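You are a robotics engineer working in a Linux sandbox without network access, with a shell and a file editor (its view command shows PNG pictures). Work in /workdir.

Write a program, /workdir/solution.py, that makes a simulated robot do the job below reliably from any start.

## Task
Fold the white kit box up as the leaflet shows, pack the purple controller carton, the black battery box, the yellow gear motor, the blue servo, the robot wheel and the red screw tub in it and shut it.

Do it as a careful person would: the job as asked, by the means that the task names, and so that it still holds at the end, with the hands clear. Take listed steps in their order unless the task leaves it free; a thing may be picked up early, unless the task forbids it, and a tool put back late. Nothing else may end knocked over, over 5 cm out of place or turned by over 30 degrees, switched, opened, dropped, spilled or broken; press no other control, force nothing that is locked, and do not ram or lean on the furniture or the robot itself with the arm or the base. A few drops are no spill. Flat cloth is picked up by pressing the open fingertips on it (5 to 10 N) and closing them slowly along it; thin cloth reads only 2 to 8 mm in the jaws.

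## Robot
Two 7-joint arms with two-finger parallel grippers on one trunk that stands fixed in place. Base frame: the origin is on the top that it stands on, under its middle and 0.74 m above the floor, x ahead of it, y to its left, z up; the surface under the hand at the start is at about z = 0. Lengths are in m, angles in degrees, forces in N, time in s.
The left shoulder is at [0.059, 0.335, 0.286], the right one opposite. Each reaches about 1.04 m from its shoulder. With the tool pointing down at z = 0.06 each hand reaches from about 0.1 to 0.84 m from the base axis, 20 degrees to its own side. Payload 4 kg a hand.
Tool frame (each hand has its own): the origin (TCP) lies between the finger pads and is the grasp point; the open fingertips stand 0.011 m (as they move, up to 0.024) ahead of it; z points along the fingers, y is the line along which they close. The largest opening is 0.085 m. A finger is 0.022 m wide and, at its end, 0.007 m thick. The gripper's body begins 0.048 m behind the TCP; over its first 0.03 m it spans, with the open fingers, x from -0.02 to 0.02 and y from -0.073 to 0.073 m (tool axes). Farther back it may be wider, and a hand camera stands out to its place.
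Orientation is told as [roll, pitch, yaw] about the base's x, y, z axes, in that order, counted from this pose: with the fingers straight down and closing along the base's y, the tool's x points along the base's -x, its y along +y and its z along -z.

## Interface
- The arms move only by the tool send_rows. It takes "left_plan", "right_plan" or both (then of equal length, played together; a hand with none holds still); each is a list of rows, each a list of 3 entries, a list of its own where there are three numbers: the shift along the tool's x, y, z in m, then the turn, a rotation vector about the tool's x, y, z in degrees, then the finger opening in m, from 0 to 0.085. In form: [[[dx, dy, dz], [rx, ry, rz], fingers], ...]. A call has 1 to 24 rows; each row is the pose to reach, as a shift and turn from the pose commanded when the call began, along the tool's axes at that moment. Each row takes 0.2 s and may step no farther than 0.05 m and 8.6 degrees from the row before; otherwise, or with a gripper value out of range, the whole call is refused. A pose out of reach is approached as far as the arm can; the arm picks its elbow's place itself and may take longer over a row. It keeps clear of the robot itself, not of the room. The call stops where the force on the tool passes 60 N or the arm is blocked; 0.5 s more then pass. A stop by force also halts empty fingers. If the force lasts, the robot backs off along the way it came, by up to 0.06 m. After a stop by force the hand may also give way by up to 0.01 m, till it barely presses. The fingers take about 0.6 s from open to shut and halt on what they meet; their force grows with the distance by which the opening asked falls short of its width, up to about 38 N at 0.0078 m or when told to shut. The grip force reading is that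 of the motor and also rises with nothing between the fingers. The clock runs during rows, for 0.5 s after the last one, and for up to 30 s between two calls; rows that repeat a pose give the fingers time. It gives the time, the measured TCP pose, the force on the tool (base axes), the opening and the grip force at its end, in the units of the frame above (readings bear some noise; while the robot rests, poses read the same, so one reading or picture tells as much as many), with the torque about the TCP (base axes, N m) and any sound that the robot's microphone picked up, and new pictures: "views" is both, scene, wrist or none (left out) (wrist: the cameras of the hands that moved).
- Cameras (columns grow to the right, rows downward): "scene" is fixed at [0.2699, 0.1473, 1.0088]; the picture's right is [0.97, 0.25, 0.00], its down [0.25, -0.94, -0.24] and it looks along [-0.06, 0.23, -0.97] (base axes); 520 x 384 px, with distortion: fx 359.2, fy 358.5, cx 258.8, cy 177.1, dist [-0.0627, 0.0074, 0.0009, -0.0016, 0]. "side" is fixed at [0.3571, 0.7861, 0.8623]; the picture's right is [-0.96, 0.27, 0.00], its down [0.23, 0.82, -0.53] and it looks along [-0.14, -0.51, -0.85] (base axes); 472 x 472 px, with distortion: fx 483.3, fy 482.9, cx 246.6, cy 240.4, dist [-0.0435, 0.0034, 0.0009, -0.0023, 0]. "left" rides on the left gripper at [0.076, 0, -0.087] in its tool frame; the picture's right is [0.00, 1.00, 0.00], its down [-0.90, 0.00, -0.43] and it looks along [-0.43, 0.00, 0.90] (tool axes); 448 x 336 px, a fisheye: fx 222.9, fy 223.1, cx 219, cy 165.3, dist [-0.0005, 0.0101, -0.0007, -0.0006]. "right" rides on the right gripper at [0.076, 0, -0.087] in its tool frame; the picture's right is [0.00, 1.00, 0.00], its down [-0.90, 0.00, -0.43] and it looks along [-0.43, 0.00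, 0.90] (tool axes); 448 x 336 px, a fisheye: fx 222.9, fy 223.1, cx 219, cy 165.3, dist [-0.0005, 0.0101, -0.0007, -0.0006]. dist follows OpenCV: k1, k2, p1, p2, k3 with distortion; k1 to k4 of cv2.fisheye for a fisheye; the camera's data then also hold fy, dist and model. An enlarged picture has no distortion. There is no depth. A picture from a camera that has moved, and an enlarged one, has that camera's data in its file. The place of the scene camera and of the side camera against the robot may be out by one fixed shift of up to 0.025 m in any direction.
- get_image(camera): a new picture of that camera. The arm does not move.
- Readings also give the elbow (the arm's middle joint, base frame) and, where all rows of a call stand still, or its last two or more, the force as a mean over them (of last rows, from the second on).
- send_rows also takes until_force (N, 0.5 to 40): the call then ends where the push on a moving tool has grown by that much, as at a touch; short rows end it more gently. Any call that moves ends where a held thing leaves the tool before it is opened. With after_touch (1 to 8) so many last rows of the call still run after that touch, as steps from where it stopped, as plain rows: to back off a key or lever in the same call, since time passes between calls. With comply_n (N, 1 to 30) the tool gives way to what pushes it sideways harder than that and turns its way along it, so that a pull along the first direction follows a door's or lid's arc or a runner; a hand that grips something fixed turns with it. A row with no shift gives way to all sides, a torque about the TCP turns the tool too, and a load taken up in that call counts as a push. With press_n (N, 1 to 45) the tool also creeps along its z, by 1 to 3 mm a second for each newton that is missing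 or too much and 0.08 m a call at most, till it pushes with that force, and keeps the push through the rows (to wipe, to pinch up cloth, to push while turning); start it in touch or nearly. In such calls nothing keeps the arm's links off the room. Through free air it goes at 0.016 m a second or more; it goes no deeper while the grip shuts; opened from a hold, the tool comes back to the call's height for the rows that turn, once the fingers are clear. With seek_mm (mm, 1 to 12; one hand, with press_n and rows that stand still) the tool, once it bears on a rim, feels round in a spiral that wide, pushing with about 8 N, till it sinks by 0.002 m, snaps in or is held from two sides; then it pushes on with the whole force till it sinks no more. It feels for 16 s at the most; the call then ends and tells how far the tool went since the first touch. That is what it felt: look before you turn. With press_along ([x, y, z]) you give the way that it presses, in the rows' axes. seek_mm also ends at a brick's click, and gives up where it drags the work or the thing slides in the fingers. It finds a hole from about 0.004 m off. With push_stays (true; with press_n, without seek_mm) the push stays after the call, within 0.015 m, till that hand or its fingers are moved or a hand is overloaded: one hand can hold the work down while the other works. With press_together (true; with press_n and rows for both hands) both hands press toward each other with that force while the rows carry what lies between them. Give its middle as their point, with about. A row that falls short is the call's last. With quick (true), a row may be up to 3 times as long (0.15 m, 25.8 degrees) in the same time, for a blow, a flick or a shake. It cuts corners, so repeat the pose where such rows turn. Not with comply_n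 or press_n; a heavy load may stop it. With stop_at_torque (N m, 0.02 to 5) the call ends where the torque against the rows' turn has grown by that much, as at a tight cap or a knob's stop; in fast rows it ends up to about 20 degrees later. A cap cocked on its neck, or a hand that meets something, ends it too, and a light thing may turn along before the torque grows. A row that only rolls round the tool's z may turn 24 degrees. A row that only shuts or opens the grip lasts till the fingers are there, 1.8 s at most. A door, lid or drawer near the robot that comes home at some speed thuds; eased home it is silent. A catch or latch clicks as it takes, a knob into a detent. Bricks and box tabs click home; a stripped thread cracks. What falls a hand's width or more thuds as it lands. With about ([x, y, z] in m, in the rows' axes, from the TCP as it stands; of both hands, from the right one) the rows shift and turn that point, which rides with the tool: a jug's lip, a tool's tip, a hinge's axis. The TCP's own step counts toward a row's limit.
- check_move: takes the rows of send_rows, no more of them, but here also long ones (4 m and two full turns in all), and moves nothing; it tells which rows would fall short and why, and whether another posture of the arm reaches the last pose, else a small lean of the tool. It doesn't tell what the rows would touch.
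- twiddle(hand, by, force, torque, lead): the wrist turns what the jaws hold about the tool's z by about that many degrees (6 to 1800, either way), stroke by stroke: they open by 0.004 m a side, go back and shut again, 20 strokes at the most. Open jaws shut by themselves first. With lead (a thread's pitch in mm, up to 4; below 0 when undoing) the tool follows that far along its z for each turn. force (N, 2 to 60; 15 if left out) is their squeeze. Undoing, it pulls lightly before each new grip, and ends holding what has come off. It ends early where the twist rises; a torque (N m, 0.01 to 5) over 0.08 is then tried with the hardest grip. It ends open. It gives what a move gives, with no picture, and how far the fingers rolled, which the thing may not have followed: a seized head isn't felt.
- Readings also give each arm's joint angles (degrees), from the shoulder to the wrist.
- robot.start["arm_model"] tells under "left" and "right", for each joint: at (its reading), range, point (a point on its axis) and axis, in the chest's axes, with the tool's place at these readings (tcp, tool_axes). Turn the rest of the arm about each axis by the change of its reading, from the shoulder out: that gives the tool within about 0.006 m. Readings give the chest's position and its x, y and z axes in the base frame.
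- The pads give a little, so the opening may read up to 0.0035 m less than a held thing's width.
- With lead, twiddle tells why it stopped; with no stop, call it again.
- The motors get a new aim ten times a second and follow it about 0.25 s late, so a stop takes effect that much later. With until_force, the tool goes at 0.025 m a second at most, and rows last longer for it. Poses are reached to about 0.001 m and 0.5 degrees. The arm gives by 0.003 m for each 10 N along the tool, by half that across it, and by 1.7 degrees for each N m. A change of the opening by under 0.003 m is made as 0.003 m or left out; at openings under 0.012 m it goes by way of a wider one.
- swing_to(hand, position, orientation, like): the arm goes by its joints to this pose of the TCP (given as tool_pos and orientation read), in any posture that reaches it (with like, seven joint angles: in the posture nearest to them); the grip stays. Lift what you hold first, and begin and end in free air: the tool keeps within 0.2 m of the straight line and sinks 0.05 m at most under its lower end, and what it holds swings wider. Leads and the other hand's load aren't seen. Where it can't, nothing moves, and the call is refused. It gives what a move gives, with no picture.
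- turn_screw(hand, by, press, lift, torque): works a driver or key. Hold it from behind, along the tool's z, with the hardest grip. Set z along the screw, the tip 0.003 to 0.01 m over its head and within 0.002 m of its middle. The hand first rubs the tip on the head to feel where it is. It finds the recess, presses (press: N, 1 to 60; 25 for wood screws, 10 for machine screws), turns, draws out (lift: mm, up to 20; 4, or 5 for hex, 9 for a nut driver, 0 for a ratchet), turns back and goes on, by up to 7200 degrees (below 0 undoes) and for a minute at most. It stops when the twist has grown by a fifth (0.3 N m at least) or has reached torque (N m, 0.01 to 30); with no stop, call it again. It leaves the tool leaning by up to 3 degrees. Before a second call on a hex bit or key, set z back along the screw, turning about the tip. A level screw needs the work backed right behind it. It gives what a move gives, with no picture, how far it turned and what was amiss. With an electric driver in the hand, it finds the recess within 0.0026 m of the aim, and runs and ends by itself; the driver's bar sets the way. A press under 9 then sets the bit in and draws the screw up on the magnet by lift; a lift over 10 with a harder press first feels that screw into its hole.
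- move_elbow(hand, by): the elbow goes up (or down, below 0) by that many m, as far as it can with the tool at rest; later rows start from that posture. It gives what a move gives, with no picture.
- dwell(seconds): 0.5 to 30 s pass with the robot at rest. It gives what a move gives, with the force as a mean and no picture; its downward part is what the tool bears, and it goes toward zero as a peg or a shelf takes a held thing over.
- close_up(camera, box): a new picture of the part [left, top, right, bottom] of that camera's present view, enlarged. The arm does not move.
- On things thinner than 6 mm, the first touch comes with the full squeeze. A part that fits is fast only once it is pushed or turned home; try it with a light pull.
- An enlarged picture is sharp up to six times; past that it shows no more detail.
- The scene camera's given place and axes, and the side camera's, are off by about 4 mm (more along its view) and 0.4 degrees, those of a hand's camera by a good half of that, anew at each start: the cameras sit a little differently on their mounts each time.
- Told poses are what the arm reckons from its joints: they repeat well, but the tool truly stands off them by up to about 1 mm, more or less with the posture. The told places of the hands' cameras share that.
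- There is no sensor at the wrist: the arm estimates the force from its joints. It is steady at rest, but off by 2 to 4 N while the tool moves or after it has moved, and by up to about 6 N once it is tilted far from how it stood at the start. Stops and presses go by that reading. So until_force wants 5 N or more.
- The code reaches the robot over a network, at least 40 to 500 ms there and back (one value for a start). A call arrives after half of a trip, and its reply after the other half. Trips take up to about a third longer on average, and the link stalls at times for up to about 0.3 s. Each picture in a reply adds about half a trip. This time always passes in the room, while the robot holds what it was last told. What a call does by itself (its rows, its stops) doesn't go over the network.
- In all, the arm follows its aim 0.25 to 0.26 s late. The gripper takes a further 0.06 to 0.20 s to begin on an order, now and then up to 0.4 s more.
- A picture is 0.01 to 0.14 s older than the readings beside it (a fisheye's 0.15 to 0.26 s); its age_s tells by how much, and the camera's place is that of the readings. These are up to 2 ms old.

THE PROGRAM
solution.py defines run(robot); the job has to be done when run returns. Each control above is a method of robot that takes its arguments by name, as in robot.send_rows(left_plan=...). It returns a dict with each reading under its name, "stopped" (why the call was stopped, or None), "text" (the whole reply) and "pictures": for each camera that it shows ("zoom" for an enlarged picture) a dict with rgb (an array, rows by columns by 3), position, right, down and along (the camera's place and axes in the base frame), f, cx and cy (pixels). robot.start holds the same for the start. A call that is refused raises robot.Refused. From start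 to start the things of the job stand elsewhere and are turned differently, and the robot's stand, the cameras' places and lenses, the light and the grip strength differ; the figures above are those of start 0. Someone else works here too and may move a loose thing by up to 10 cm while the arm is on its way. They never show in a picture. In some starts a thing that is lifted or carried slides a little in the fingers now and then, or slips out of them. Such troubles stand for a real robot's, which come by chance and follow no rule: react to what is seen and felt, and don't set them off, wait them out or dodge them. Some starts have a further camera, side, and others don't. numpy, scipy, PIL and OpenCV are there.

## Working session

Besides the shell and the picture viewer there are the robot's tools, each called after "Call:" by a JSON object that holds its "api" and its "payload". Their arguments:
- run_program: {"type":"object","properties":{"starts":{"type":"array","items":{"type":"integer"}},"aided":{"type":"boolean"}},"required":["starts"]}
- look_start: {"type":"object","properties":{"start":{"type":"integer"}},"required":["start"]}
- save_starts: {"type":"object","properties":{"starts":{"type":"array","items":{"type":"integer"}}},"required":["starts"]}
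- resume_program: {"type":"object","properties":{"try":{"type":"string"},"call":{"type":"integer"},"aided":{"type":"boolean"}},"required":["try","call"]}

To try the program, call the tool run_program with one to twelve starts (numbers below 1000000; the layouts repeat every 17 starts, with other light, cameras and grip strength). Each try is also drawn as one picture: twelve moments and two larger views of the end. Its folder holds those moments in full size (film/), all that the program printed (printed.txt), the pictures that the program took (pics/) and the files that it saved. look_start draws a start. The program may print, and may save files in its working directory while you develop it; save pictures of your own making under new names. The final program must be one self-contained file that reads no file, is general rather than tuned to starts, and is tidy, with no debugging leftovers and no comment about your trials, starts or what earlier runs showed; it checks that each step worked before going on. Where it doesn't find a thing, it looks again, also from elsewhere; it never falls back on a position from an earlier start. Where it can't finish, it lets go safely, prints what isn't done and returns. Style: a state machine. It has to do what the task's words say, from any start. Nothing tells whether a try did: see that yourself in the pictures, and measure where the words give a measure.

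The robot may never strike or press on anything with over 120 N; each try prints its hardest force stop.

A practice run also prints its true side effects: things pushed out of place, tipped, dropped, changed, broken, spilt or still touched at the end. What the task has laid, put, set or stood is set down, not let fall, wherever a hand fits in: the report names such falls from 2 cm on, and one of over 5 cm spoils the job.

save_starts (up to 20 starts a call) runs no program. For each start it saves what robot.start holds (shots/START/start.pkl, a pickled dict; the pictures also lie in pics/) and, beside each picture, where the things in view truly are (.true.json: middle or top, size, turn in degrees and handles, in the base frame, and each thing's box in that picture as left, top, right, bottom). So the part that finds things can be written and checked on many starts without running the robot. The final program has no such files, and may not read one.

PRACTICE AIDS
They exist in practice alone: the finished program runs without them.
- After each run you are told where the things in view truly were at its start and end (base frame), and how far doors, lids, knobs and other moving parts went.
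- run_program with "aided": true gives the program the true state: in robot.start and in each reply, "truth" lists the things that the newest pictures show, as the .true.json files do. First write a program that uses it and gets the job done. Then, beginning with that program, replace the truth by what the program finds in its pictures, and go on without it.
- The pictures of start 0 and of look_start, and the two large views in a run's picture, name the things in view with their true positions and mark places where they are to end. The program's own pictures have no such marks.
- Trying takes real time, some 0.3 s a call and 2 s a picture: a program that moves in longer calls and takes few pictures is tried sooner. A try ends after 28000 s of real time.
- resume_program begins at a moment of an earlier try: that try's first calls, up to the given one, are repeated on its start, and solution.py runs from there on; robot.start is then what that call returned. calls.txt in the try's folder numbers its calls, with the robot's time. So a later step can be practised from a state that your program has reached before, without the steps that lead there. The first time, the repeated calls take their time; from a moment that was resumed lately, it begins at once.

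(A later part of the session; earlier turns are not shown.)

```bash
cd /workdir && cat src/37_pictures.py src/38_tracking.py
```

```text
# ---------------------------------------------------------------- pictures

TABLE_TINT = vec(0.537, 0.69, 0.582)
HUES = {"red": (358, 14), "orange": (27, 11), "yellow": (50, 11), "blue": (222, 22), "purple": (275, 25)}
POLE_SPHERES = np.array([(0, 0, z, 0.05) for z in (0.02, 0.06)] + [(x, 0, 0.09, 0.042) for x in (-0.09, -0.04, 0.025)]
                        + [(*MAST(Z * z), 0.028) for z in np.arange(0, 0.8, 0.03)])
BASE_SPHERES = np.array([(x, y, z, 0.053 if z < 0.2 else 0.068) for x, y in ARM_FOOT.values()
                         for z in np.arange(0.01, 0.32, 0.04)])


def ramp(values, zero, width):
    return np.clip((values - zero) / width, -1, 1)


def table_gains(rgb):
    """The gains that make the card white, judged by the table's colour; None if too little of it shows."""
    colour = cv2.blur(rgb.astype(np.float32), (5, 5))[::3, ::3]
    green = colour[(colour[..., 1] > 1.04 * colour[..., 0] + 1) & (colour[..., 1] > 1.1 * colour[..., 2])]
    return TABLE_TINT / np.median(green, 0) if len(green) > 800 else None


class View:
    """A picture with its camera, and what its pixels say for or against each paint."""

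    def __init__(self, camera, picture, gains, robot_spheres):
        self.camera, self.fisheye = camera, picture.get("model") == "fisheye"
        self.told = self.frame = Frame(picture["position"], np.array([picture[k] for k in ("right", "down", "along")]).T)
        self.focus, self.middle = vec(picture["f"], picture.get("fy", picture["f"])), vec(picture["cx"], picture["cy"])
        self.dist = np.array(picture.get("dist", np.zeros(5)), float)
        self.colour = cv2.GaussianBlur((picture["rgb"] * gains).astype(np.float32), (0, 0), 0.6)
        self.size, self.contrast = self.colour.shape[1::-1], self.colour[..., 1] - self.colour[..., 0]
        red, green, blue = np.moveaxis(cv2.GaussianBlur(self.colour, (0, 0), 0.6) + 0.02, 2, 0)
        self.rays = self.coarse_rays()
        rim = self.enlarged(self.rays[..., 2] < 0.47)
        self.green = np.minimum(ramp(np.log(green / red), 0.11, 0.05), ramp(np.log(green / blue), 0.03, 0.05))
        self.green[rim | (green < 0.17)] = -1
        self.robot = self.covered_by(robot_spheres) | rim

    def coarse_rays(self):
        lens = np.array([[self.focus[0], 0, self.middle[0]], [0, self.focus[1], self.middle[1]], [0, 0, 1]])
        grid = np.stack(np.meshgrid(*[np.arange(1.5, n, 4) for n in self.size]), -1)
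        flat = (cv2.fisheye if self.fisheye else cv2).undistortPoints(grid.reshape(-1, 1, 2), lens, self.dist)
        return unit(np.c_[flat[:, 0], np.ones(len(flat))]).reshape(*grid.shape[:2], 3).astype(np.float32)

    def enlarged(self, coarse_mask):
        return cv2.resize(coarse_mask.astype(np.uint8), self.size, interpolation=cv2.INTER_NEAREST) > 0

    def covered_by(self, spheres):
        centres = self.frame.local(spheres[:, :3])
        beyond = dot(centres, centres) - spheres[:, 3] ** 2
        near = self.rays @ centres[beyond > 0].T.astype(np.float32) > np.sqrt(beyond[beyond > 0])
        return self.enlarged(ndimage.binary_dilation(near.any(-1)))

    def off(self, table):
        """The pixels that look past the table."""
        rays = self.rays @ self.frame.axes.T
        ground = self.frame.origin + rays * (self.frame.origin[2] / np.maximum(-rays[..., 2:], 1e-3))
        return self.enlarged((table.distance(ground * (1, 1, 0)) > -0.004) | (rays[..., 2] > -0.05))

    def lens(self, local):
        x, y, z = np.moveaxis(local, -1, 0)
        if self.fisheye:
            radius = np.hypot(x, y) + 1e-9
            angle = np.arctan2(radius, z)
            scale = angle * np.polyval([*self.dist[::-1], 1], np.minimum(angle, 1.4) ** 2) / radius
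            u, v = x * scale, y * scale
        else:
            (k1, k2, p1, p2, k3), u, v = self.dist, x / np.maximum(z, 0.02), y / np.maximum(z, 0.02)
            square = np.minimum(u * u + v * v, 2.0)
            scale = 1 + square * (k1 + square * (k2 + square * k3))
            u, v = (u * (scale + 2 * p1 * v + 2 * p2 * u) + p2 * square, v * (scale + 2 * p2 * u + 2 * p1 * v) + p1 * square)
        return np.clip(np.stack([u, v], -1) * self.focus + self.middle, -3000, 3000)

    def pixels(self, points):
        return self.lens(self.frame.local(points))

    @staticmethod
    def sample(image, pixels, outside=0.0):
        return cv2.remap(image, pixels.astype(np.float32), None, cv2.INTER_LINEAR, None, cv2.BORDER_CONSTANT, outside)

    def mask(self, outlines):
        mask, ends = np.zeros(self.size[::-1], np.uint8), np.cumsum([len(outline) for outline in outlines])
        for corners in np.split(self.pixels(np.concatenate(outlines)), ends[:-1]):
            cv2.fillPoly(mask, [np.int32(corners * 8 + 0.5)], 1, shift=3)
        return mask

    def evidence(self, paint, unsure):
        """From 1 for a pixel of this paint to -1 for another; 0 where it is unsure, unless the table shows."""
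        hue, saturation, value = np.moveaxis(cv2.cvtColor(self.colour, cv2.COLOR_RGB2HSV), 2, 0)
        plain = np.minimum(-self.green, ramp(saturation, 0.3, -0.06))
        if paint == "card":
            verdict = np.where(self.green > 0, -self.green, np.maximum(np.minimum(plain, ramp(value, 0.45, 0.1)), 0))
        elif paint == "grey":
            verdict = np.minimum(plain, ramp(value, 0.8, -0.08))
        elif paint == "black":
            verdict = np.minimum(np.maximum(plain, ramp(value, 0.25, -0.05)), ramp(value, 0.44, -0.07))
        else:
            middle, spread = HUES[paint]
            verdict = np.minimum(ramp(saturation, 0.3, 0.12), ramp(np.abs(wrap(hue - middle)), spread, -3))
            verdict = np.maximum(verdict, np.minimum(plain, hulls(verdict > 0)))
        return np.where((self.robot | unsure) & (self.green < 0), 0, verdict).astype(np.float32)


def hulls(mask):
    """1 within the hull of each patch, which takes in its print and labels, and -1 outside."""
    filled = np.zeros(mask.shape, np.uint8)
    for patch in cv2.findContours(mask.astype(np.uint8), cv2.RETR_EXTERNAL, cv2.CHAIN_APPROX_SIMPLE)[0]:
        cv2.fillConvexPoly(filled, cv2.convexHull(patch), 1)
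    return cv2.erode(filled, np.ones((3, 3))) * 2.0 - 1


class Shape:
    """Flat painted outlines in a thing's own frame."""

    def __init__(self, parts):
        self.outlines = collections.defaultdict(list)
        for paint, outline in parts:
            self.outlines[paint].append(outline)
        self.radius = max(np.linalg.norm(outline[:, :2], axis=1).max() for _, outline in parts)
        self.cell = np.clip(self.radius / 10, 0.003, 0.01)

    def placed(self, frame, paint=None):
        return [frame(outline) for name, outlines in self.outlines.items() if paint in (None, name) for outline in outlines]

    def layers(self, thickness):
        layers = collections.defaultdict(list)
        for paint, outlines in self.outlines.items():
            for outline in outlines:
                layers[paint, int(outline[:, 2].mean() / thickness)].append(outline)
        return layers


def slab(x0, x1, y0, y1, z=0.0):
    return dense_outline(np.array([(x0, y0, z), (x1, y0, z), (x1, y1, z), (x0, y1, z)], float), 0.03)


def prism(paint, outline, height):
    return [(paint, outline + Z * z) for z in np.linspace(0.003, 0.003 + height, 4)]


def disc(radius, z):
    return np.array([(*polar(radius, angle), z) for angle in range(0, 360, 20)])


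def box_shape(folds):
    frames = panel_frames(Frame(), folds)
    return Shape([("card", frames[name](rim)) for name, rim in RIMS.items()])


class Judge:
    """Scores placed shapes against some views."""

    def __init__(self, views, unsure):
        self.views, self.unsure, self.known = views, [unsure(view) for view in views], {}

    def evidence(self, paint):
        if paint not in self.known:
            self.known[paint] = [view.evidence(paint, unsure) for view, unsure in zip(self.views, self.unsure)]
        return zip(self.views, self.known[paint])

    def tally(self, shape, frame):
        """The sum of the evidence under the shape, and the sum of its sizes."""
        under = [image[view.mask(shape.placed(frame, paint)) > 0]
                 for paint in shape.outlines for view, image in self.evidence(paint)]
        return sum(float(values.sum()) for values in under), sum(float(np.abs(values).sum()) for values in under)

    def score(self, shape, frame):
        return self.tally(shape, frame)[0]

    def climb(self, shape, frame, step, finest=0.0008):
        """The best frame near this one."""
        best = self.score(shape, frame)
        while step > finest:
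            moves = np.r_[np.eye(3), -np.eye(3)] * (step, step, np.degrees(step / shape.radius))
            improved = False
            for move in moves:
                trial = frame.moved(*move)
                score = self.score(shape, trial)
                if score > best:
                    best, frame, improved = score, trial, True
            step = step if improved else step / 2
        return frame

    def ground_map(self, paint, points):
        """The least evidence that any view has for each point of a grid."""
        seen = np.array([view.sample(image, view.pixels(points)) for view, image in self.evidence(paint)])
        least = np.where(np.abs(seen) > 0.05, seen, 2).min(0)
        return np.where(least < 2, least, 0).astype(np.float32)

    def search(self, shape, centre, reach, count):
        """The likeliest frames of a shape within reach of a place: its paint ends at its outline and has no gaps."""
        cell = shape.cell
        half, span = int(shape.radius / cell) + 4, int(reach / cell)
        ticks = np.arange(-span - half, span + half + 1) * cell
        layers = shape.layers(0.045)
        heights = {key: np.concatenate(outlines)[:, 2].mean() for key, outlines in layers.items()}
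        maps = {key: self.ground_map(key[0], np.stack(np.meshgrid(centre[0] + ticks, centre[1] + ticks, [z]), -1)[:, :, 0])
                for key, z in heights.items()}
        yaws, scores = np.arange(0, 360, 6 if shape.radius > 0.1 else 15), []
        for yaw in yaws:
            stamps = {key: np.zeros((2 * half + 1,) * 2, np.float32) for key in layers}
            for key, stamp in stamps.items():
                for outline in layers[key]:
                    cv2.fillPoly(stamp, [np.int32(((outline @ turn(Z, yaw).T)[:, :2] / cell + half) * 8)], 1, shift=3)
            whole, score, block = np.max(list(stamps.values()), 0), 0, np.ones((5, 5))
            for key, stamp in stamps.items():
                rim = stamp * (1 - cv2.erode(whole, block)) - cv2.dilate(stamp, block) * (1 - whole)
                score += cv2.matchTemplate(maps[key], rim, cv2.TM_CCORR)
                score += cv2.matchTemplate(np.minimum(maps[key], 0), stamp, cv2.TM_CCORR)
            scores.append(score)
        scores = np.array(scores)
        peaks = np.argwhere(scores == ndimage.maximum_filter(scores, (7, 9, 9), mode=("wrap", "nearest", "nearest")))
        peaks = peaks[np.argsort(-scores[tuple(peaks.T)])[:count]]
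        return [Frame.on_table(centre[0] + (i - span) * cell, centre[1] + (j - span) * cell, yaws[k]) for k, j, i in peaks]

    def outline_score(self, shape, frame):
        """The same measure as in the search, taken in the pictures themselves."""
        score, block = 0.0, np.ones((9, 9))
        for paint in shape.outlines:
            for view, image in self.evidence(paint):
                mask = view.mask(shape.placed(frame, paint))
                score += image[cv2.erode(mask, block) < mask].sum() - image[cv2.dilate(mask, block) > mask].sum()
                score += np.minimum(image[mask > 0], 0).sum()
        return score

    def candidates(self, shape, centre, reach, count):
        """Frames that a shape may have within reach of a place, the best first."""
        frames = [self.climb(shape, frame, shape.cell, shape.cell / 3) for frame in self.search(shape, centre, reach, count)]
        return sorted(frames, key=lambda frame: -self.outline_score(shape, frame))

    def find(self, shape, centre, reach, count=3):
        return self.climb(shape, self.candidates(shape, centre, reach, count)[0], shape.cell / 3, 0.0004)

    def coverage(self, shape, frame):
        """How well the shape is borne out (up to 1) by the view that does so best, of those that show it large enough."""
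        paint, best = next(iter(shape.outlines)), 0.0
        for view, image in self.evidence(paint):
            mask = view.mask(shape.placed(frame, paint))
            ring = image[cv2.dilate(mask, np.ones((9, 9))) > cv2.dilate(mask, np.ones((3, 3)))]
            best = max(best, (image[mask > 0].sum() - np.maximum(ring, 0).sum()) / max(int(mask.sum()), 30))
        return best


# ---------------------------------------------------------------- following the box

CAMERAS = ("scene", "side", "left", "right")
CREASES = [name for name in PANELS if name != "floor"]
MOUNT_SPREAD = {"scene": (0.013, 0.45), "side": (0.013, 0.45), "left": (0.0025, 0.25), "right": (0.0025, 0.25)}
POSTURE_SPREAD = {"scene": (0.0003, 0.01), "side": (0.0003, 0.01), "left": (0.0005, 0.08), "right": (0.0005, 0.08)}


def edge_samples():
    """Points along the panels' edges: their panel, place and direction."""
    names, points, tangents = [], [], []
    for name, panel in PANELS.items():
        rim = dense_outline(panel.outline, 0.008)
        steps = np.roll(rim, -1, 0) - rim
        long = np.linalg.norm(steps, axis=1) > 0.004
        names += [name] * long.sum()
        points.append((rim + steps / 2)[long])
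        tangents.append(unit(steps[long]))
    return names, np.concatenate(points), np.concatenate(tangents)


EDGE_PANELS, EDGE_POINTS, EDGE_TANGENTS = edge_samples()
EDGE_CARRIED = np.array([[carried_by(name, [crease]) for crease in CREASES] for name in EDGE_PANELS])


def six(spread):
    return np.repeat([spread[0], np.radians(spread[1])], 3)


class Tracker:
    """The box's place, its creases and the cameras' mounts, fitted together to the card's outline on the table."""

    def __init__(self):
        self.state = np.zeros(3 + len(CREASES) + 6 * len(CAMERAS))
        self.cov = np.diag(np.r_[np.ones(3), np.full(len(CREASES), np.radians(0.7)),
                                 np.ravel([six(MOUNT_SPREAD[camera]) for camera in CAMERAS])] ** 2)

    @property
    def box(self):
        return Frame.on_table(*self.state[:2], np.degrees(self.state[2]))

    @property
    def folds(self):
        return dict(zip(CREASES, np.degrees(self.state[3:])))

    def doubt(self, crease=None):
        """How unsure a crease's angle is, or else the place of the card's far ends."""
        spread = np.sqrt(np.diag(self.cov))
        return np.degrees(spread[3 + CREASES.index(crease)]) if crease else np.linalg.norm(spread[:3] * (1, 1, 0.2))

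    def reset(self, index, value, spread):
        self.state[index], self.cov[index], self.cov[:, index] = value, 0, 0
        self.cov[index, index] = spread ** 2

    def put_box(self, frame, spread):
        for index, value in enumerate((*frame.origin[:2], np.radians(frame.yaw))):
            self.reset(index, value, spread * (5 if index == 2 else 1))

    def put_folds(self, folds, spread):
        for name, angle in folds.items():
            self.reset(3 + CREASES.index(name), np.radians(angle), np.radians(spread))

    def loosen(self, shift, bend):
        bends = np.radians(bend) * np.where(np.abs(self.state[3:3 + len(CREASES)]) > 0.05, 1, 0.3)
        self.cov += np.diag(np.r_[shift, shift, 5 * shift, bends, np.tile(six((0.00005, 0.005)), len(CAMERAS))] ** 2)

    @staticmethod
    def mount_index(view):
        return 3 + len(CREASES) + 6 * CAMERAS.index(view.camera) + np.arange(6)

    def aim(self, view, extra=0.0):
        error = self.state[self.mount_index(view)] + extra
        view.frame = view.told @ Frame(error[:3], Rotation.from_rotvec(error[3:]).as_matrix())

    def edges(self):
        """The edge samples in the base frame: places, directions, their panels' normals, and how the state moves them."""
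        frames, box = panel_frames(self.box, self.folds), self.box
        axes = np.array([frames[name].axes for name in EDGE_PANELS])
        points = np.einsum("nij,nj->ni", axes, EDGE_POINTS) + [frames[name].origin for name in EDGE_PANELS]
        pivots = np.array([frames[name].axes @ np.cross(PANELS[name].outward, Z) for name in CREASES])
        centres = np.array([frames[name](PANELS[name].crease) for name in CREASES])
        bending = np.cross(pivots, points[:, None] - centres) * EDGE_CARRIED[..., None]
        sliding = np.stack([X + 0 * points, Y + 0 * points, np.cross(Z, points - box.origin)], 1)
        return points, np.einsum("nij,nj->ni", axes, EDGE_TANGENTS), axes[:, :, 2], np.concatenate([sliding, bending], 1)

    @staticmethod
    def measure(view, card, outlines, edges, reach):
        """For the outline's samples that a view shows: how far outside the seen edge lies (px), and the slopes of that."""
        points, tangents, faces, motions = edges
        local = view.frame.local(points)
        pixels = view.lens(local)
        slopes = np.stack([view.lens(local + 1e-4 * axis) - pixels for axis in np.eye(3)], -1) / 1e-4
        along = unit(np.einsum("nij,nj->ni", slopes, tangents @ view.frame.axes))
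        normals = along[:, ::-1] * (1, -1)
        thickness = np.abs(dot(normals, np.einsum("nij,nj->ni", slopes, faces @ view.frame.axes))) * CARD / 2
        mask = view.mask(outlines).astype(np.float32)
        covered = [view.sample(mask, (pixels + side * 2.5 * normals)[None], 1.0)[0] for side in (1, -1)]
        normals = normals * np.sign(covered[1] - covered[0])[:, None]
        keep = np.flatnonzero((np.abs(covered[1] - covered[0]) > 0.9) & (local[:, 2] > 0.03))
        if not len(keep):
            return np.zeros(0), np.zeros((0, motions.shape[1] + 6)), np.zeros(0)
        offsets = np.arange(-reach - 3, reach + 3.1, 0.5)
        line = pixels[keep, None] + (thickness[keep, None] + offsets)[..., None] * normals[keep, None]
        profile = sum(view.sample(view.contrast, line + aside * along[keep, None]) for aside in (-1.5, 0, 1.5)) / 3
        rise = np.gradient(profile, axis=1)
        inside, outside = view.sample(card, line), view.sample(view.green, line)
        valid = (inside[:, :-12] > 0.3) & (outside[:, 12:] > 0.3)
        strength = np.where(valid, rise[:, 6:-6], 0) * np.exp(-0.5 * (offsets[6:-6] / reach) ** 2)
        found = strength.max(1) > 0.008
        window = strength.argmax(1)[:, None] + 6 + np.arange(-4, 5)
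        peak = np.take_along_axis(rise, window, 1)
        peak = np.maximum(peak - 0.4 * peak[:, 4:5], 0) + 1e-9
        misses = (dot(peak, offsets[window]) / peak.sum(1))[found]
        keep = keep[found]
        pull = np.einsum("ni,nij->nj", normals[keep], slopes[keep])
        slope = np.c_[np.einsum("nj,nkj->nk", pull @ view.frame.axes.T, motions[keep]), -pull, np.cross(pull, local[keep])]
        return misses, slope, np.hypot(0.5, 0.0005 * np.linalg.norm(pull, axis=1))

    def update(self, judge, count=None):
        """Take the last so many views of a judge in; gives the number of edge samples that fit."""
        seen = list(judge.evidence("card"))[-(count or len(judge.views)):]
        size, own = len(self.state), 3 + len(CREASES)
        prior = np.r_[self.state, np.zeros(6 * len(seen))]
        trust = np.diag(np.r_[np.zeros(size), np.ravel([six(POSTURE_SPREAD[view.camera]) for view, _ in seen]) ** -2.0])
        trust[:size, :size] = np.linalg.inv(self.cov)
        state = prior.copy()
        for reach in (11, 8, 6, 4, 3, 2.5, 2.5):
            information, gradient, fitting = trust.copy(), trust @ (prior - state), 0
            edges, outlines = self.edges(), box_shape(self.folds).placed(self.box)
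            for k, (view, card) in enumerate(seen):
                posture = size + 6 * k + np.arange(6)
                self.aim(view, state[posture])
                misses, slope, noise = self.measure(view, card, outlines, edges, reach)
                index, slope = np.r_[:own, self.mount_index(view), posture], np.c_[slope, slope[:, own:]]
                weights = 0.3 / noise ** 2 / (1 + (misses / (0.4 * reach)) ** 2) ** 2
                information[np.ix_(index, index)] += (slope.T * weights) @ slope
                gradient[index] += slope.T @ (weights * misses)
                fitting += np.sum(np.abs(misses) < 1.2)
            cov = np.linalg.inv(information)
            state += cov @ gradient
            self.state = state[:size].copy()
        self.cov = cov[:size, :size]
        return fitting
```

```bash
cd /workdir && cat src/39_room.py; ./F.sh 041; ls runs/041_start2
```

```text
# ---------------------------------------------------------------- the room

LEAFLET_SLOPE = Frame((0, -0.0965, 0), turn(X, 63))
LEAFLET = Shape([("card", LEAFLET_SLOPE(slab(-0.21, 0.21, y, y + 0.0495))) for y in np.arange(6) * 0.0495]
                + [("card", slab(-0.21, 0.21, -0.0965, 0.0965, 0.002))])
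TRAY = Shape([("grey", slab(-0.095, 0.095, -0.125, 0.125, 0.008))])
SERVO_OUTLINE = np.array([(-17, -17, 0), (17, -17, 0), (21, 5, 0), (17, 11, 0), (-8, 16, 0), (-17, 11, 0), (-21, 5, 0)]) / 1000
LOOKS = {
    "purple controller carton": Shape(prism("purple", slab(-0.027, 0.027, -0.017, 0.017), 0.018)),
    "black battery box": Shape(prism("black", slab(-0.026, 0.026, -0.014, 0.014), 0.017)),
    "yellow gear motor": Shape(prism("yellow", slab(-0.026, 0.009, -0.011, 0.011), 0.019)
                               + [("black", slab(0.021, 0.026, -0.008, 0.008, 0.018))]),
    "blue servo": Shape(prism("blue", SERVO_OUTLINE, 0.016)),
    "robot wheel": Shape([("orange", disc(0.015, 0.021))]),
    "red screw tub": Shape([("red", disc(0.0185, z)) for z in (0.018, 0.022)]),
}
MAP_STEP = 0.005
MAP_TICKS = np.arange(-1.3, 1.3, MAP_STEP)
MAP_GRID = np.stack(np.meshgrid(MAP_TICKS, MAP_TICKS, [0.0]), -1)[:, :, 0]


def table_map(views):
    """The cells of the map where some view shows the bare table."""
    bare = np.zeros(MAP_GRID.shape[:2], bool)
    for view in views:
        offsets = MAP_GRID - view.frame.origin
        steep = np.linalg.norm(offsets, axis=-1) < 3.6 * view.frame.origin[2]
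        bare |= (view.sample(view.green, view.pixels(MAP_GRID)) > 0.5) & steep & (offsets @ view.frame.axes[:, 2] > 0)
    return ndimage.binary_opening(bare, np.ones((2, 2)))


def table_block(bare):
    """The table as the narrowest rectangle round its bare cells and the robot's feet."""
    regions = ndimage.label(ndimage.binary_dilation(ndimage.binary_opening(bare, np.ones((5, 5))), iterations=20))[0]
    cells = MAP_GRID[bare & (regions == np.bincount(regions[bare & (regions > 0)]).argmax())][::3]
    frames = [Frame.on_table(0, 0, yaw) for yaw in np.arange(0, 180, 0.5)]
    frame = min(frames, key=lambda f: np.ptp(np.percentile(cells @ f.axes[:, 1], (0.3, 99.7))))
    feet = frame.local([(x, y, 0) for x, y in ARM_FOOT.values()])
    low, high = np.percentile(frame.local(cells), (0.2, 99.8), 0)
    return Block(frame, np.minimum(low, feet.min(0) - 0.1 * X) - Z, np.maximum(high, feet.max(0) + 0.1 * X) + Z)


class Heaps:
    """An obstacle: whatever lies on some cells of the map, taken to be of one height."""

    def __init__(self, cells, top):
        self.top = top
        self.field = ((ndimage.distance_transform_edt(~cells) - ndimage.distance_transform_edt(cells)) * MAP_STEP
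                      if cells.any() else np.ones(cells.shape))

    def distance(self, points):
        cells = np.clip((points[..., :2] - MAP_TICKS[0]) / MAP_STEP + 0.5, 0, len(MAP_TICKS) - 1).astype(int)
        a, b = self.field[cells[..., 1], cells[..., 0]], points[..., 2] - self.top
        return np.hypot(np.maximum(a, 0), np.maximum(b, 0)) + np.minimum(np.maximum(a, b), 0)


def map_cells(outlines):
    cells = np.zeros(MAP_GRID.shape[:2], np.uint8)
    for outline in outlines:
        cv2.fillPoly(cells, [np.int32((outline[:, :2] - MAP_TICKS[0]) / MAP_STEP + 0.5)], 1)
    return cells > 0


def walls_round(table, leaflet, tray):
    """The table stands in a corner: one wall is behind the leaflet, the other at the end away from the tray."""
    back = np.sign(table.frame.axes[:, 1] @ leaflet.axes[:, 1])
    far = -np.sign(table.frame.local(tray.origin)[0] - table.frame.local(leaflet.origin)[0])
    return {"back of the room": Block(table.frame, vec(-3, back * table.half[1], -3), vec(3, back * 3, 3)),
            "end of the room": Block(table.frame, vec(far * table.half[0], -3, -3), vec(far * 3, 3, 3))}


class Eyes:
    """Takes pictures and keeps what they show: the table, what stands on it, and the box."""

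    def __init__(self, robot, hands):
        self.robot, self.hands, self.tracker, self.gains = robot, hands, Tracker(), {}
        self.fixed = [camera for camera in robot.start["pictures"] if camera not in HANDS]
        self.table = self.tray = self.leaflet = self.votes = None
        self.items = {}

    def view(self, camera, picture):
        gains = table_gains(picture["rgb"])
        gains = self.gains.get(camera, np.full(3, 1 / 210)) if gains is None else gains
        self.gains[camera] = (gains + self.gains.get(camera, gains)) / 2
        arms = [np.c_[self.hands.spheres(hand)[0], ARM_RADII] for hand in HANDS]
        view = View(camera, picture, self.gains[camera], np.concatenate([POLE_SPHERES, BASE_SPHERES, *arms]))
        self.tracker.aim(view)
        return view

    def look(self, *cameras):
        return [self.view(camera, self.robot.get_image(camera=camera)["pictures"][camera]) for camera in cameras]

    def judge(self, views, *things):
        """A judge that is unsure of what lies past the table or on these things (shape, frame)."""
        outlines = [outline for shape, frame in things for outline in shape.placed(frame)]
        return Judge(views, lambda view: view.off(self.table) | (bool(outlines) and view.mask(outlines) > 0))

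    def box_judge(self, views):
        return self.judge(views, (TRAY, self.tray), (LEAFLET, self.leaflet))

    def find_item(self, name, views, near=None, reach=0.85):
        """Look for a thing to pack, note where it is and tell whether it was seen."""
        judge, shape = self.judge(views), LOOKS[name]
        frame = judge.find(shape, self.table.frame.origin if near is None else near, reach, 4)
        seen = judge.coverage(shape, frame) > 0.45
        if seen:
            self.items[name] = frame
        return seen

    def find_all(self, views):
        """Find the table, the tray with its things, the leaflet and the blank; tell whether the blank's outline fits."""
        self.table, blank = table_block(table_map(views)), box_shape({})
        middle = self.table.frame.origin
        judge = self.judge(views)
        vivid = np.any([view.sample(image, view.pixels(MAP_GRID + 0.02 * Z)) > 0.5
                        for paint in ("purple", "red") for view, image in judge.evidence(paint)], 0)
        self.tray = judge.find(TRAY, *((np.median(MAP_GRID[vivid], 0), 0.2) if vivid.sum() > 20 else (middle, 0.8)))
        judge, pairs = self.judge(views, (TRAY, self.tray)), []
        for first, second in ((blank, LEAFLET), (LEAFLET, blank)):
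            for frame in judge.candidates(first, middle, 0.75, 6)[:2]:
                other = self.judge(views, (TRAY, self.tray), (first, frame)).candidates(second, middle, 0.75, 3)[0]
                both = Shape([("card", outline) for outline in first.placed(frame) + second.placed(other)])
                pairs.append((judge.score(both, Frame()), *((frame, other) if first is blank else (other, frame))))
        _, box, self.leaflet = max(pairs, key=lambda pair: pair[0])
        self.tracker = Tracker()
        self.tracker.put_box(self.box_judge(views).climb(blank, box, 0.004), 0.01)
        fitting = self.tracker.update(self.box_judge(views))
        for view in views:
            self.tracker.aim(view)
        return fitting > 100

    def obstacles(self, views):
        """All that the arms and the card must keep off, from views in which the blank lies flat."""
        blank, bare = (box_shape({}), self.tracker.box), table_map(views)
        self.table = table_block(bare)
        self.leaflet = self.judge(views, (TRAY, self.tray), blank).climb(LEAFLET, self.leaflet, 0.008)
        self.tray = self.judge(views, (LEAFLET, self.leaflet), blank).climb(TRAY, self.tray, 0.004)
        things = [blank, (TRAY, self.tray), (LEAFLET, self.leaflet)]
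        shown = np.any([view.sample(1 - (view.robot | unsure).astype(np.float32), view.pixels(MAP_GRID)) > 0.9
                        for view, unsure in zip(views, self.judge(views, *things).unsure)], 0)
        known = map_cells([outline for shape, frame in things for outline in shape.placed(frame)])
        known |= clearance(STAND, MAP_GRID[:, :, None]) < 0.01
        other = ~bare & ~ndimage.binary_dilation(known) & (self.table.distance(MAP_GRID) < -0.015)
        heaps = ndimage.binary_opening(other & shown, np.ones((4, 4))) | ndimage.binary_opening(other, np.ones((14, 14)))
        return {"leaflet": Block(self.leaflet @ LEAFLET_SLOPE, vec(-0.21, 0, -0.1), vec(0.21, 0.297, 0.002)),
                "leaflet's foot": Block(self.leaflet, vec(-0.21, -0.0965, 0), vec(0.21, 0.0965, 0.004)),
                "tray": Block(self.tray, vec(-0.095, -0.125, 0), vec(0.095, 0.125, 0.024)),
                "heaps": Heaps(heaps, 0.08), **walls_round(self.table, self.leaflet, self.tray)}

    def follow_box(self, views, outcomes=None, reach=0.16):
        """Update the box from new views and, after a step, weigh its outcomes: gives "seen", "unseen" or "lost"."""
        tracker, judge = self.tracker, self.box_judge(views)
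        tracker.loosen(0.0003, 0.4)
        shapes = [box_shape({**tracker.folds, **outcome}) for outcome in outcomes or [{}]]
        votes = self.votes if outcomes else np.zeros(1)

        def tried(frame):
            for step in (0.006, 0.002):
                shape = shapes[np.argmax(votes + [judge.score(shape, frame) for shape in shapes])]
                frame = judge.climb(shape, frame, step)
            score, size = judge.tally(shape, frame)
            return score, size, frame, shape

        score, size, frame, shape = tried(tracker.box)
        if size > 600 and score < 0.9 * size:
            others = [tried(frame) for frame in judge.candidates(shape, frame.origin, reach, 4)[:2]]
            score, size, frame, shape = max([(score + 0.02 * size, size, frame, shape)] + others, key=lambda t: t[0])
        if size < 600 or score < 0.85 * size:
            return "unseen" if size < 600 else "lost"
        moved = np.linalg.norm(frame(FLOOR_CORNERS) - tracker.box(FLOOR_CORNERS), axis=1).max()
        if moved > 0.004 and score - judge.score(shape, tracker.box) > 0.015 * size:
            tracker.put_box(frame, 0.004)
        if outcomes:
            self.votes = votes + [judge.score(shape, frame) for shape in shapes]
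            if not votes.any() or votes.argmax() != self.votes.argmax():
                tracker.put_folds(outcomes[self.votes.argmax()], 7)
        return "seen" if tracker.update(judge) > 25 else "unseen"


# runs/041_start10 survey:@0 rs@29 slide:@47 ls@60 lbe@77 rbe@94 lfe@111 slide:@143 rfe@154 fw@171 iw@187 
  stopped send_rows stopped in row 21 (left hand): the held thing left the tool; the commanded pose is now the measured one
  !!-> FAILED fw=51/52 wt=41/17 iw=30/55 lfe=78/86 lbe=74/93 pinch None votes [-5958     0 -2781 -7511]
 iw@203 
  stopped send_rows stopped in row 21 (left hand): the force on the tool passed its limit at 65 N (the readings are from after the stop); the commanded pose is now the measured one
  inner wall: stopped in row 21 (left hand): the force on the tool passed its limit at 65 N (the readings are from after the stop); the commanded pose is now the measured one
 recover:@213 
  !!-> FAILED fw=51/52 wt=44/16 iw=39/65 lfe=79/86 lbe=76/93 pinch None votes [-10698      0  -3456  -9605]
 iw@220 
  stopped send_rows stopped in row 20 (left hand): the held thing left the tool; the commanded pose is now the measured one
  !!-> FAILED fw=60/62 wt=42/7 iw=64/43 lfe=79/85 pinch None votes [-7465 -1798     0 -3898]
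 iw@238 
  ?le seen box 206,464,-176 d2.2 err 0.6,-5.5,-0.0 wt=43/7 iw=64/43
  !!-> FAILED fw=51/52 wt=47/26 iw=51/70 lfe=80/86 rfe=101/89 pinch None votes [-8510     0 -1814 -6347]
 iw@253 
  ?leriscsi seen box 161,465,-163 d1.9 err 39.2,-11.4,9.2 TILT 33 fw=42/20 wt=37/3 iw=18/124 bw=0/24 rfe=100/88
  !!-> FAILED fw=42/20 wt=37/3 iw=18/124 bw=0/24 rfe=100/88 pinch None votes [     0  -5414  -9036 -14556]
 give_up:@269 
  Not done: inner wall, left wing, right wing, tuck flap, purple controller carton, black battery box, yellow gear motor, blue servo, robot wheel, red screw tub, back wall, lid
  END t=561 mo
# runs/041_start12 survey:@0 slide:@33 rs@51 slide:@73 
  move None
 slide:@73 
  move None
 slide:@73 slide:@87 ls@97 lbe@114 rbe@131 rfe@148 lfe@165 slide:@182 slide:@192 slide:@200 fw@208 
  front wall: no free way for the arms
 recover:@208 fw@211 
  front wall: no free way for the arms
 recover:@211 fw@214 
  front wall: no free way for the arms
 recover:@214 fw@217 
  front wall: no free way for the arms
 recover:@217 fw@220 
  front wall: no free way for the arms
 recover:@220 fw@223 
  front wall: no free way for the arms
 recover:@223 fw@226 
  front wall: no free way for the arms
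 recover:@226 fw@229 
  front wall: no free way for the arms
 recover:@229 fw@232 
  front wall: no free way for the arms
 recover:@232 fw@235 
  front wall: no free way for the arms
 recover:@235 fw@238 
  front wall: no free way for the arms
 recover:@238 fw@241 
  front wall: no free way for the arms
 recover:@241 fw@244 
  front wall: no free way for the arms
 recover:@244 fw@247 
  front wall: no free way for the arms
 give_up:@247 
  Not done: front wall, inner wall, left wing, right wing, tuck flap, purple controller carton, black battery box, yellow gear motor, blue servo, robot wheel, red screw tub, back wall, lid
  END t=578 mo
# runs/041_start2 survey:@0 rs@30 ls@48 
  !!-> FAILED ls=0/0 lfe=-1/0 lbe=-1/0 pinch None votes [    0 -2296 -3365 -3954 -3313 -6264 -4147]
 ls@64 rfe@79 lbe@96 lfe@113 rbe@130 
  !!-> FAILED rbe=10/12 pinch 0.0069 votes [-1621  -492     0  -140  -687 -1026  -782]
 rbe@148 fw@165 iw@181 lw@196 slide:@212 tf@221 rw@236 seek:@252 +rst@257 +bbb@269 +bs@281 +pcc@293 +ygm@305 +rw@317 count:@329 bw@334 l@347 
  ?leriscsi seen box 609,721,-22 d2.2 err -0.2,4.4,179.9
  ?lescsi seen box 609,720,-22 d1.5 err -0.2,4.0,179.8 wt=14/85 iw=67/94 bw=42/19
  !!-> FAILED wt=15/85 iw=67/94 bw=4/19 ld=1/? tf=60/? pinch None votes [     0  -1299 -10283 -36336 -40010 -36297 -35572]
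 slide:@376 
  move None
 slide:@376 
  move None
 slide:@376 
  move None
 slide:@376 
  move None
 slide:@376 
  move None
 slide:@376 
  move None
 slide:@376 
  move None
 slide:@376 
  move None
 give_up:@376 
  Not done: lid
  END t=658 mo
# runs/041_start3 survey:@0 rs@33 ls@51 lbe@67 rfe@84 slide:@101 lfe@110 rbe@127 fw@145 iw@161 
  sound click, click
 lw@178 
  !!-> FAILED lw=6/7 rbe=94/100 pinch None votes [    0  -827 -3472 -6383 -8162 -7734]
 lw@194 slide:@209 tf@218 rw@234 seek:@250 +rw@255 +ygm@267 +pcc@279 +bbb@291 +rst@303 seek:@308 +rst@313 +bs@325 count:@337 bw@342 l@355 
  The box is folded, packed and shut.
  END t=769 mo
calls.txt
film
film.png
log.txt
pics
printed.txt
res.pkl
solution.py
```

View /workdir/runs/041_start2/film.png

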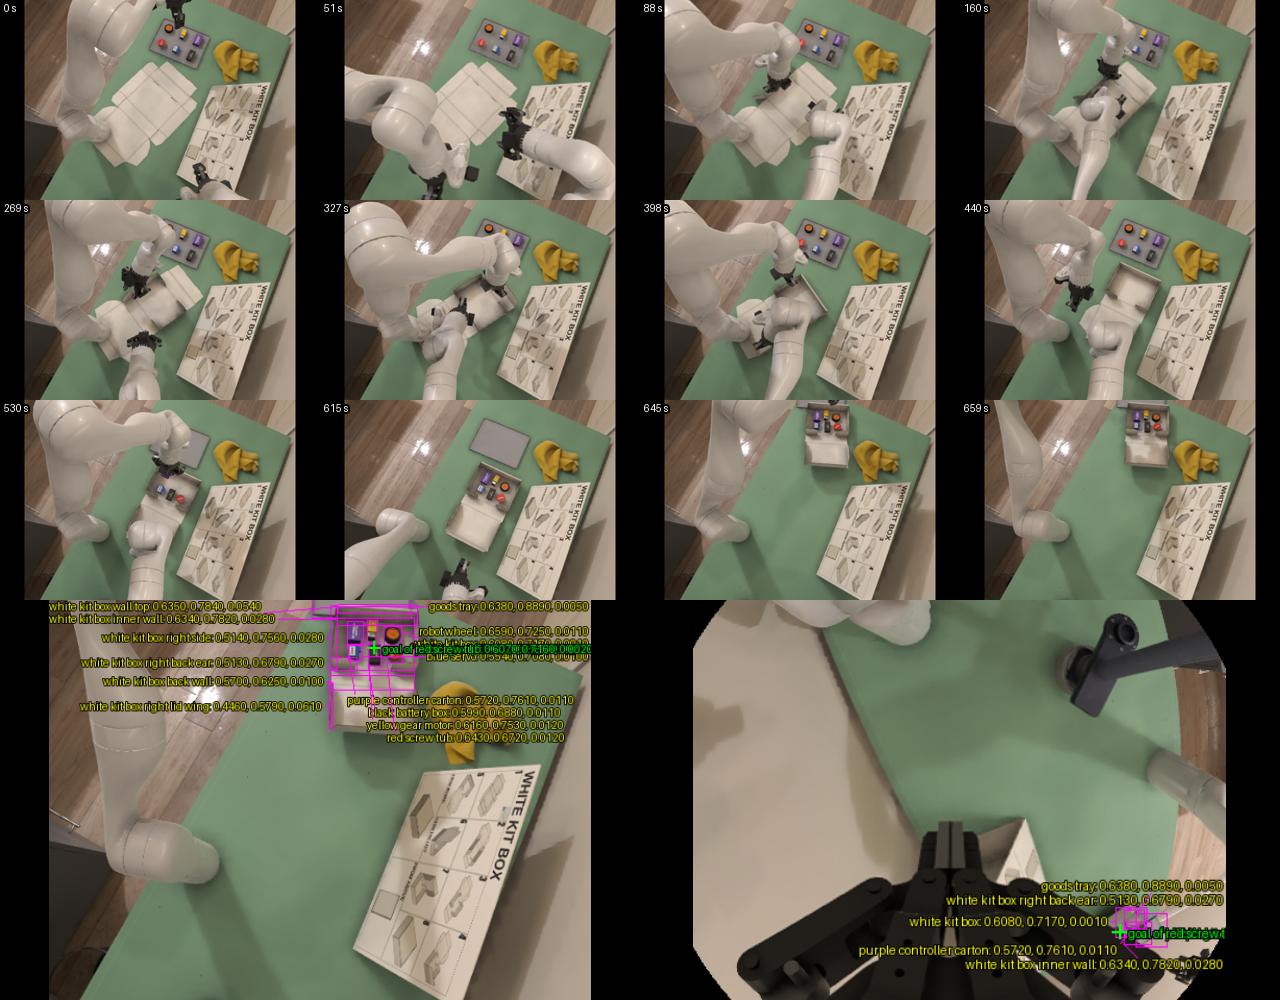

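```bash
cd /workdir && tail -32 runs/041_start2/log.txt | head -22 | cut -c1-200; ls runs/041_start2/pics | tail -50 | tr '\n' ' '; sed -n 330,378p runs/041_start2/calls.txt | cut -c1-100; cat sheet.py
```

```text
FOLD back wall t=575 call=334 pic=157 left m27 z[ 0.3 -0.  -1. ]
     lesc seen box 430,413,135 d0.7 err -1.2,-1.3,0.4 
CHECK back wall t=604 call=343 pic=159 
     leriscsi seen box 431,414,135 d0.7 err -0.5,-0.8,0.5 
   -> OK bw=15/15 pinch None votes [ -3397  -5771 -13525      0]
FOLD lid t=604 call=347 pic=163 left m18 z[ 0.2 -0.5 -0.8]
     lesc seen box 432,414,135 d0.7 err -0.5,-1.0,0.5 
CHECK lid t=639 call=357 pic=165 
     leriscsi seen box 609,721,-22 d2.2 err -0.2,4.4,179.9 
     lescsi seen box 609,720,-22 d1.5 err -0.2,4.0,179.8 wt=14/85 iw=67/94 bw=42/19
     lescsi seen box 609,715,-18 d1.9 err 1.5,-0.6,-176.6 wt=14/85 iw=67/94
     lescsi seen box 608,718,-19 d1.5 err 0.3,1.4,-177.9 wt=15/85 iw=67/94 bw=4/19
   -> FAILED wt=15/85 iw=67/94 bw=4/19 ld=1/? tf=60/? pinch None votes [     0  -1299 -10283 -36336 -40010 -36297 -35572]
SLIDE lid t=658 call=376 pic=178 
     move None
SLIDE lid t=658 call=376 pic=178 
     move None
SLIDE lid t=658 call=376 pic=178 
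     move None
SLIDE lid t=658 call=376 pic=178 
     move None
SLIDE lid t=658 call=376 pic=178 
356_left.json 356_left.png 359_left.json 359_left.png 360_scene.json 360_scene.png 361_side.json 361_side.png 365_left.json 365_left.png 366_scene.json 366_scene.png 371_left.json 371_left.png 372_right.json 372_right.png 373_scene.json 373_scene.png 374_side.json 374_side.png 378_left.json 378_left.png 379_scene.json 379_scene.png 385_left.json 385_left.png 386_right.json 386_right.png 387_scene.json 387_scene.png 388_side.json 388_side.png 391_left.json 391_left.png 392_scene.json 392_scene.png 393_side.json 393_side.png 396_left.json 396_left.png 397_scene.json 397_scene.png 398_side.json 398_side.png 401_left.json 401_left.png 402_scene.json 402_scene.png 403_side.json 403_side.png 330 574.5 s swing_to
331 575.3 s send_rows
332 575.4 s get_image
333 575.5 s get_image
334 575.6 s get_image
335 579.1 s swing_to
336 581.7 s swing_to
337 583.0 s send_rows
338 583.1 s get_image
339 583.2 s get_image
340 590.8 s send_rows
341 596.2 s send_rows
342 602.7 s send_rows
343 604.3 s send_rows
344 604.4 s get_image
345 604.5 s get_image
346 604.6 s get_image
347 604.8 s get_image
348 607.2 s swing_to
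349 613.0 s swing_to
350 614.3 s send_rows
351 614.4 s get_image
352 614.5 s get_image
353 620.1 s send_rows
354 625.4 s send_rows
355 630.8 s send_rows
356 636.2 s send_rows
357 639.0 s send_rows
358 639.1 s get_image
359 639.2 s get_image
360 639.4 s get_image
361 639.5 s get_image
362 643.5 s swing_to
363 644.3 s send_rows
364 644.4 s get_image
365 644.5 s get_image
366 644.7 s get_image
367 652.5 s swing_to
368 653.3 s send_rows
369 653.3 s get_image
370 653.5 s get_image
371 653.6 s get_image
372 656.8 s swing_to
373 658.3 s send_rows
374 658.4 s get_image
375 658.5 s get_image
376 658.7 s get_image
import sys,glob,os
from lib import *
# usage: sheet.py run pattern ncol [first last] ; crop via env CROP=l,t,r,b ; SC scale
run=sys.argv[1]
d=sorted(glob.glob('runs/*'))[-1] if run=='-' else glob.glob(f'runs/{int(run):03d}_*')[0]
fs=sorted(glob.glob(f'{d}/{sys.argv[2]}'))
if len(sys.argv)>4: fs=eval('fs['+sys.argv[4]+']')
ims=[]
for f in fs:
    im=cv2.imread(f)
    if os.environ.get('CROP'):
        l,t,r,b=map(int,os.environ['CROP'].split(',')); im=im[t:b,l:r]
    sc=float(os.environ.get('SC',1)); im=cv2.resize(im,None,fx=sc,fy=sc,interpolation=cv2.INTER_AREA if sc<1 else cv2.INTER_CUBIC)
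    cv2.putText(im,os.path.basename(f)[:-4],(3,14),0,0.5,(0,0,255),1); ims.append(im)
cv2.imwrite('v/a.png',grid(ims,int(sys.argv[3]))); print(d,len(ims))
```

```bash
cd /workdir && grep -n -A14 "FOLD front wall" runs/041_start10/log.txt | cut -c1-200; grep -n -A12 "FOLD front wall" runs/041_start3/log.txt | cut -c1-200;  grep -n -A12 "FOLD front wall" runs/041_start2/log.txt | cut -c1-200; grep -A3 "CHECK back wall" runs/041_start3/log.txt; grep -e "->" runs/041_start10/log.txt | cut -c1-120| head -9; ls runs/041_start10/pics | grep png | sed -n 75,110p | tr '\n' ' '
```

```text
56:FOLD front wall t=350 call=171 pic=84 left m17 z[ 0.2  0.  -1. ]
57-     lerisc seen box 204,458,-176 d0.6 err 0.8,-0.1,-0.3 
58-     le seen box 204,459,-176 d1.1 err 0.7,-0.1,-0.4 
59-CHECK front wall t=379 call=183 pic=88 
60-     leriscsi seen box 202,459,-176 d0.8 err 3.2,-2.2,0.7 wt=31/11 iw=8/17
61-   -> OK fw=42/48 wt=31/11 iw=8/17 pinch None votes [-21126 -20301 -16776  -5974      0]
62-FOLD inner wall t=379 call=187 pic=92 left m16 z[ 0.2  0.  -1. ]
63-     lerisc seen box 203,459,-176 d0.6 err 2.3,-1.6,0.5 fw=42/48 wt=34/11 iw=4/17 ls=82/70 lbe=77/93
64-     le seen box 203,459,-176 d1.1 err 2.3,-0.3,0.4 wt=36/11 iw=3/17 lbe=77/93
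65-   stopped send_rows stopped in row 21 (left hand): the held thing left the tool; the commanded pose is now the measured one
66-CHECK inner wall t=427 call=199 pic=96 
67-     leriscsi seen box 206,460,-177 d0.7 err -0.4,-1.4,-0.1 wt=41/17 iw=30/55 lfe=78/86 lbe=74/93
68-   -> FAILED fw=51/52 wt=41/17 iw=30/55 lfe=78/86 lbe=74/93 pinch None votes [-5958     0 -2781 -7511]
69-FOLD inner wall t=427 call=203 pic=100 left m15 z[ 0.2  0.  -1. ]
70-     lerisc seen box 206,460,-177 d0.6 err -0.6,-1.4,-0.0 wt=43/17 iw=29/55 lbe=75/93
48:FOLD front wall t=319 call=145 pic=71 left m15 z[-0.2  0.  -1. ]
49-     lerisc seen box 306,407,129 d0.6 err 0.5,-1.5,0.2 rbe=88/100
50-     le seen box 306,407,129 d1.0 err 0.4,0.2,0.2 rbe=88/100
51-CHECK front wall t=357 call=157 pic=75 
52-     leriscsi seen box 306,408,129 d0.7 err 0.4,-1.6,0.2 rbe=90/100
53-   -> OK fw=43/43 wt=24/24 iw=10/10 rbe=90/100 pinch None votes [-20748 -19148 -15088  -7261      0]
54-FOLD inner wall t=357 call=161 pic=79 left m16 z[ 0.  0. -1.]
55-     lerisc seen box 307,408,129 d0.6 err 0.5,-2.1,0.3 wt=30/24 rbe=90/100
56-     le seen box 307,408,129 d1.0 err 0.3,-2.1,0.1 wt=35/24 iw=4/10 rbe=90/100
57-   sound click, click
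58-CHECK inner wall t=396 call=174 pic=83 
59-     leriscsi seen box 307,409,129 d0.6 err 1.2,-2.2,0.4 iw=97/89 rbe=92/100
60-   -> OK fw=91/90 wt=88/90 iw=97/89 rbe=92/100 pinch None votes [-19531 -10910  -7131      0]
55:FOLD front wall t=295 call=165 pic=83 left m20 z[ 0.  0. -1.]
56-     lerisc seen box 351,365,105 d0.6 err -0.6,-1.1,0.5 
57-     le seen box 350,365,105 d1.1 err -0.4,-0.9,0.6 
58-CHECK front wall t=326 call=177 pic=87 
59-     leriscsi seen box 350,365,105 d0.6 err -0.5,-0.8,0.3 lfe=77/94
60-   -> OK fw=43/43 wt=25/24 iw=9/11 lfe=77/94 pinch None votes [-17599 -17368 -14829  -6232      0]
61-FOLD inner wall t=326 call=181 pic=91 left m21 z[ 0.2  0.  -1. ]
62-     lerisc seen box 350,365,105 d0.6 err -0.5,-0.8,0.3 wt=32/24 iw=3/11
63-     le seen box 350,366,105 d1.0 err -0.8,-0.7,0.3 wt=35/24 iw=2/11
64-CHECK inner wall t=356 call=192 pic=95 
65-     leriscsi seen box 352,367,105 d0.6 err -0.2,-2.3,-0.4 wt=68/84 lfe=77/90
66-   -> OK fw=91/90 wt=68/84 iw=95/96 lfe=77/90 pinch None votes [-19430 -11186  -7018      0]
67-FOLD left wing t=356 call=196 pic=99 right m18 z[ 0.   0.4 -0.9]
CHECK back wall t=730 call=351 pic=159 
     leriscsi seen box 408,441,138 d0.7 err 0.5,-0.5,-0.1 lw=86/93
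   -> OK bw=19/19 lw=86/93 pinch None votes [ -6099  -6779 -14543      0]
FOLD lid t=730 call=355 pic=163 left m18 z[ 0.2 -0.5 -0.8]
   -> OK rs=87/86 rfe=-37/-36 rbe=-38/-39 pinch None votes [-13752 -12111  -8560  -6801  -2678  -2257      0]
   -> OK ls=87/87 lfe=-37/-38 lbe=-41/-40 pinch None votes [-13326 -12324  -9327  -5656  -1897  -1666      0]
   -> OK lbe=88/94 pinch 0.0067 votes [-691 -561 -443 -270 -241 -241    0]
   -> OK rbe=88/94 pinch 0.0076 votes [-620 -494 -437 -361 -273 -360    0]
   -> OK lfe=79/79 rbe=87/94 pinch 0.0032 votes [-2820 -2405 -1649  -734   -90  -245     0]
   -> OK rfe=88/102 pinch 0.0065 votes [-4586 -3932 -2431  -658  -376  -269     0]
   -> OK fw=42/48 wt=31/11 iw=8/17 pinch None votes [-21126 -20301 -16776  -5974      0]
   -> FAILED fw=51/52 wt=41/17 iw=30/55 lfe=78/86 lbe=74/93 pinch None votes [-5958     0 -2781 -7511]
   -> FAILED fw=51/52 wt=44/16 iw=39/65 lfe=79/86 lbe=76/93 pinch None votes [-10698      0  -3456  -9605]
162_scene.png 163_side.png 168_left.png 169_scene.png 174_left.png 175_scene.png 179_left.png 180_right.png 181_scene.png 183_left.png 190_left.png 191_right.png 192_scene.png 193_side.png 197_left.png 198_right.png 199_scene.png 201_left.png 207_left.png 208_right.png 209_scene.png 210_side.png 213_left.png 214_right.png 215_scene.png 217_left.png 224_left.png 225_right.png 226_scene.png 227_side.png 231_left.png 232_right.png 233_scene.png 235_left.png 241_left.png 242_right.png 
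```

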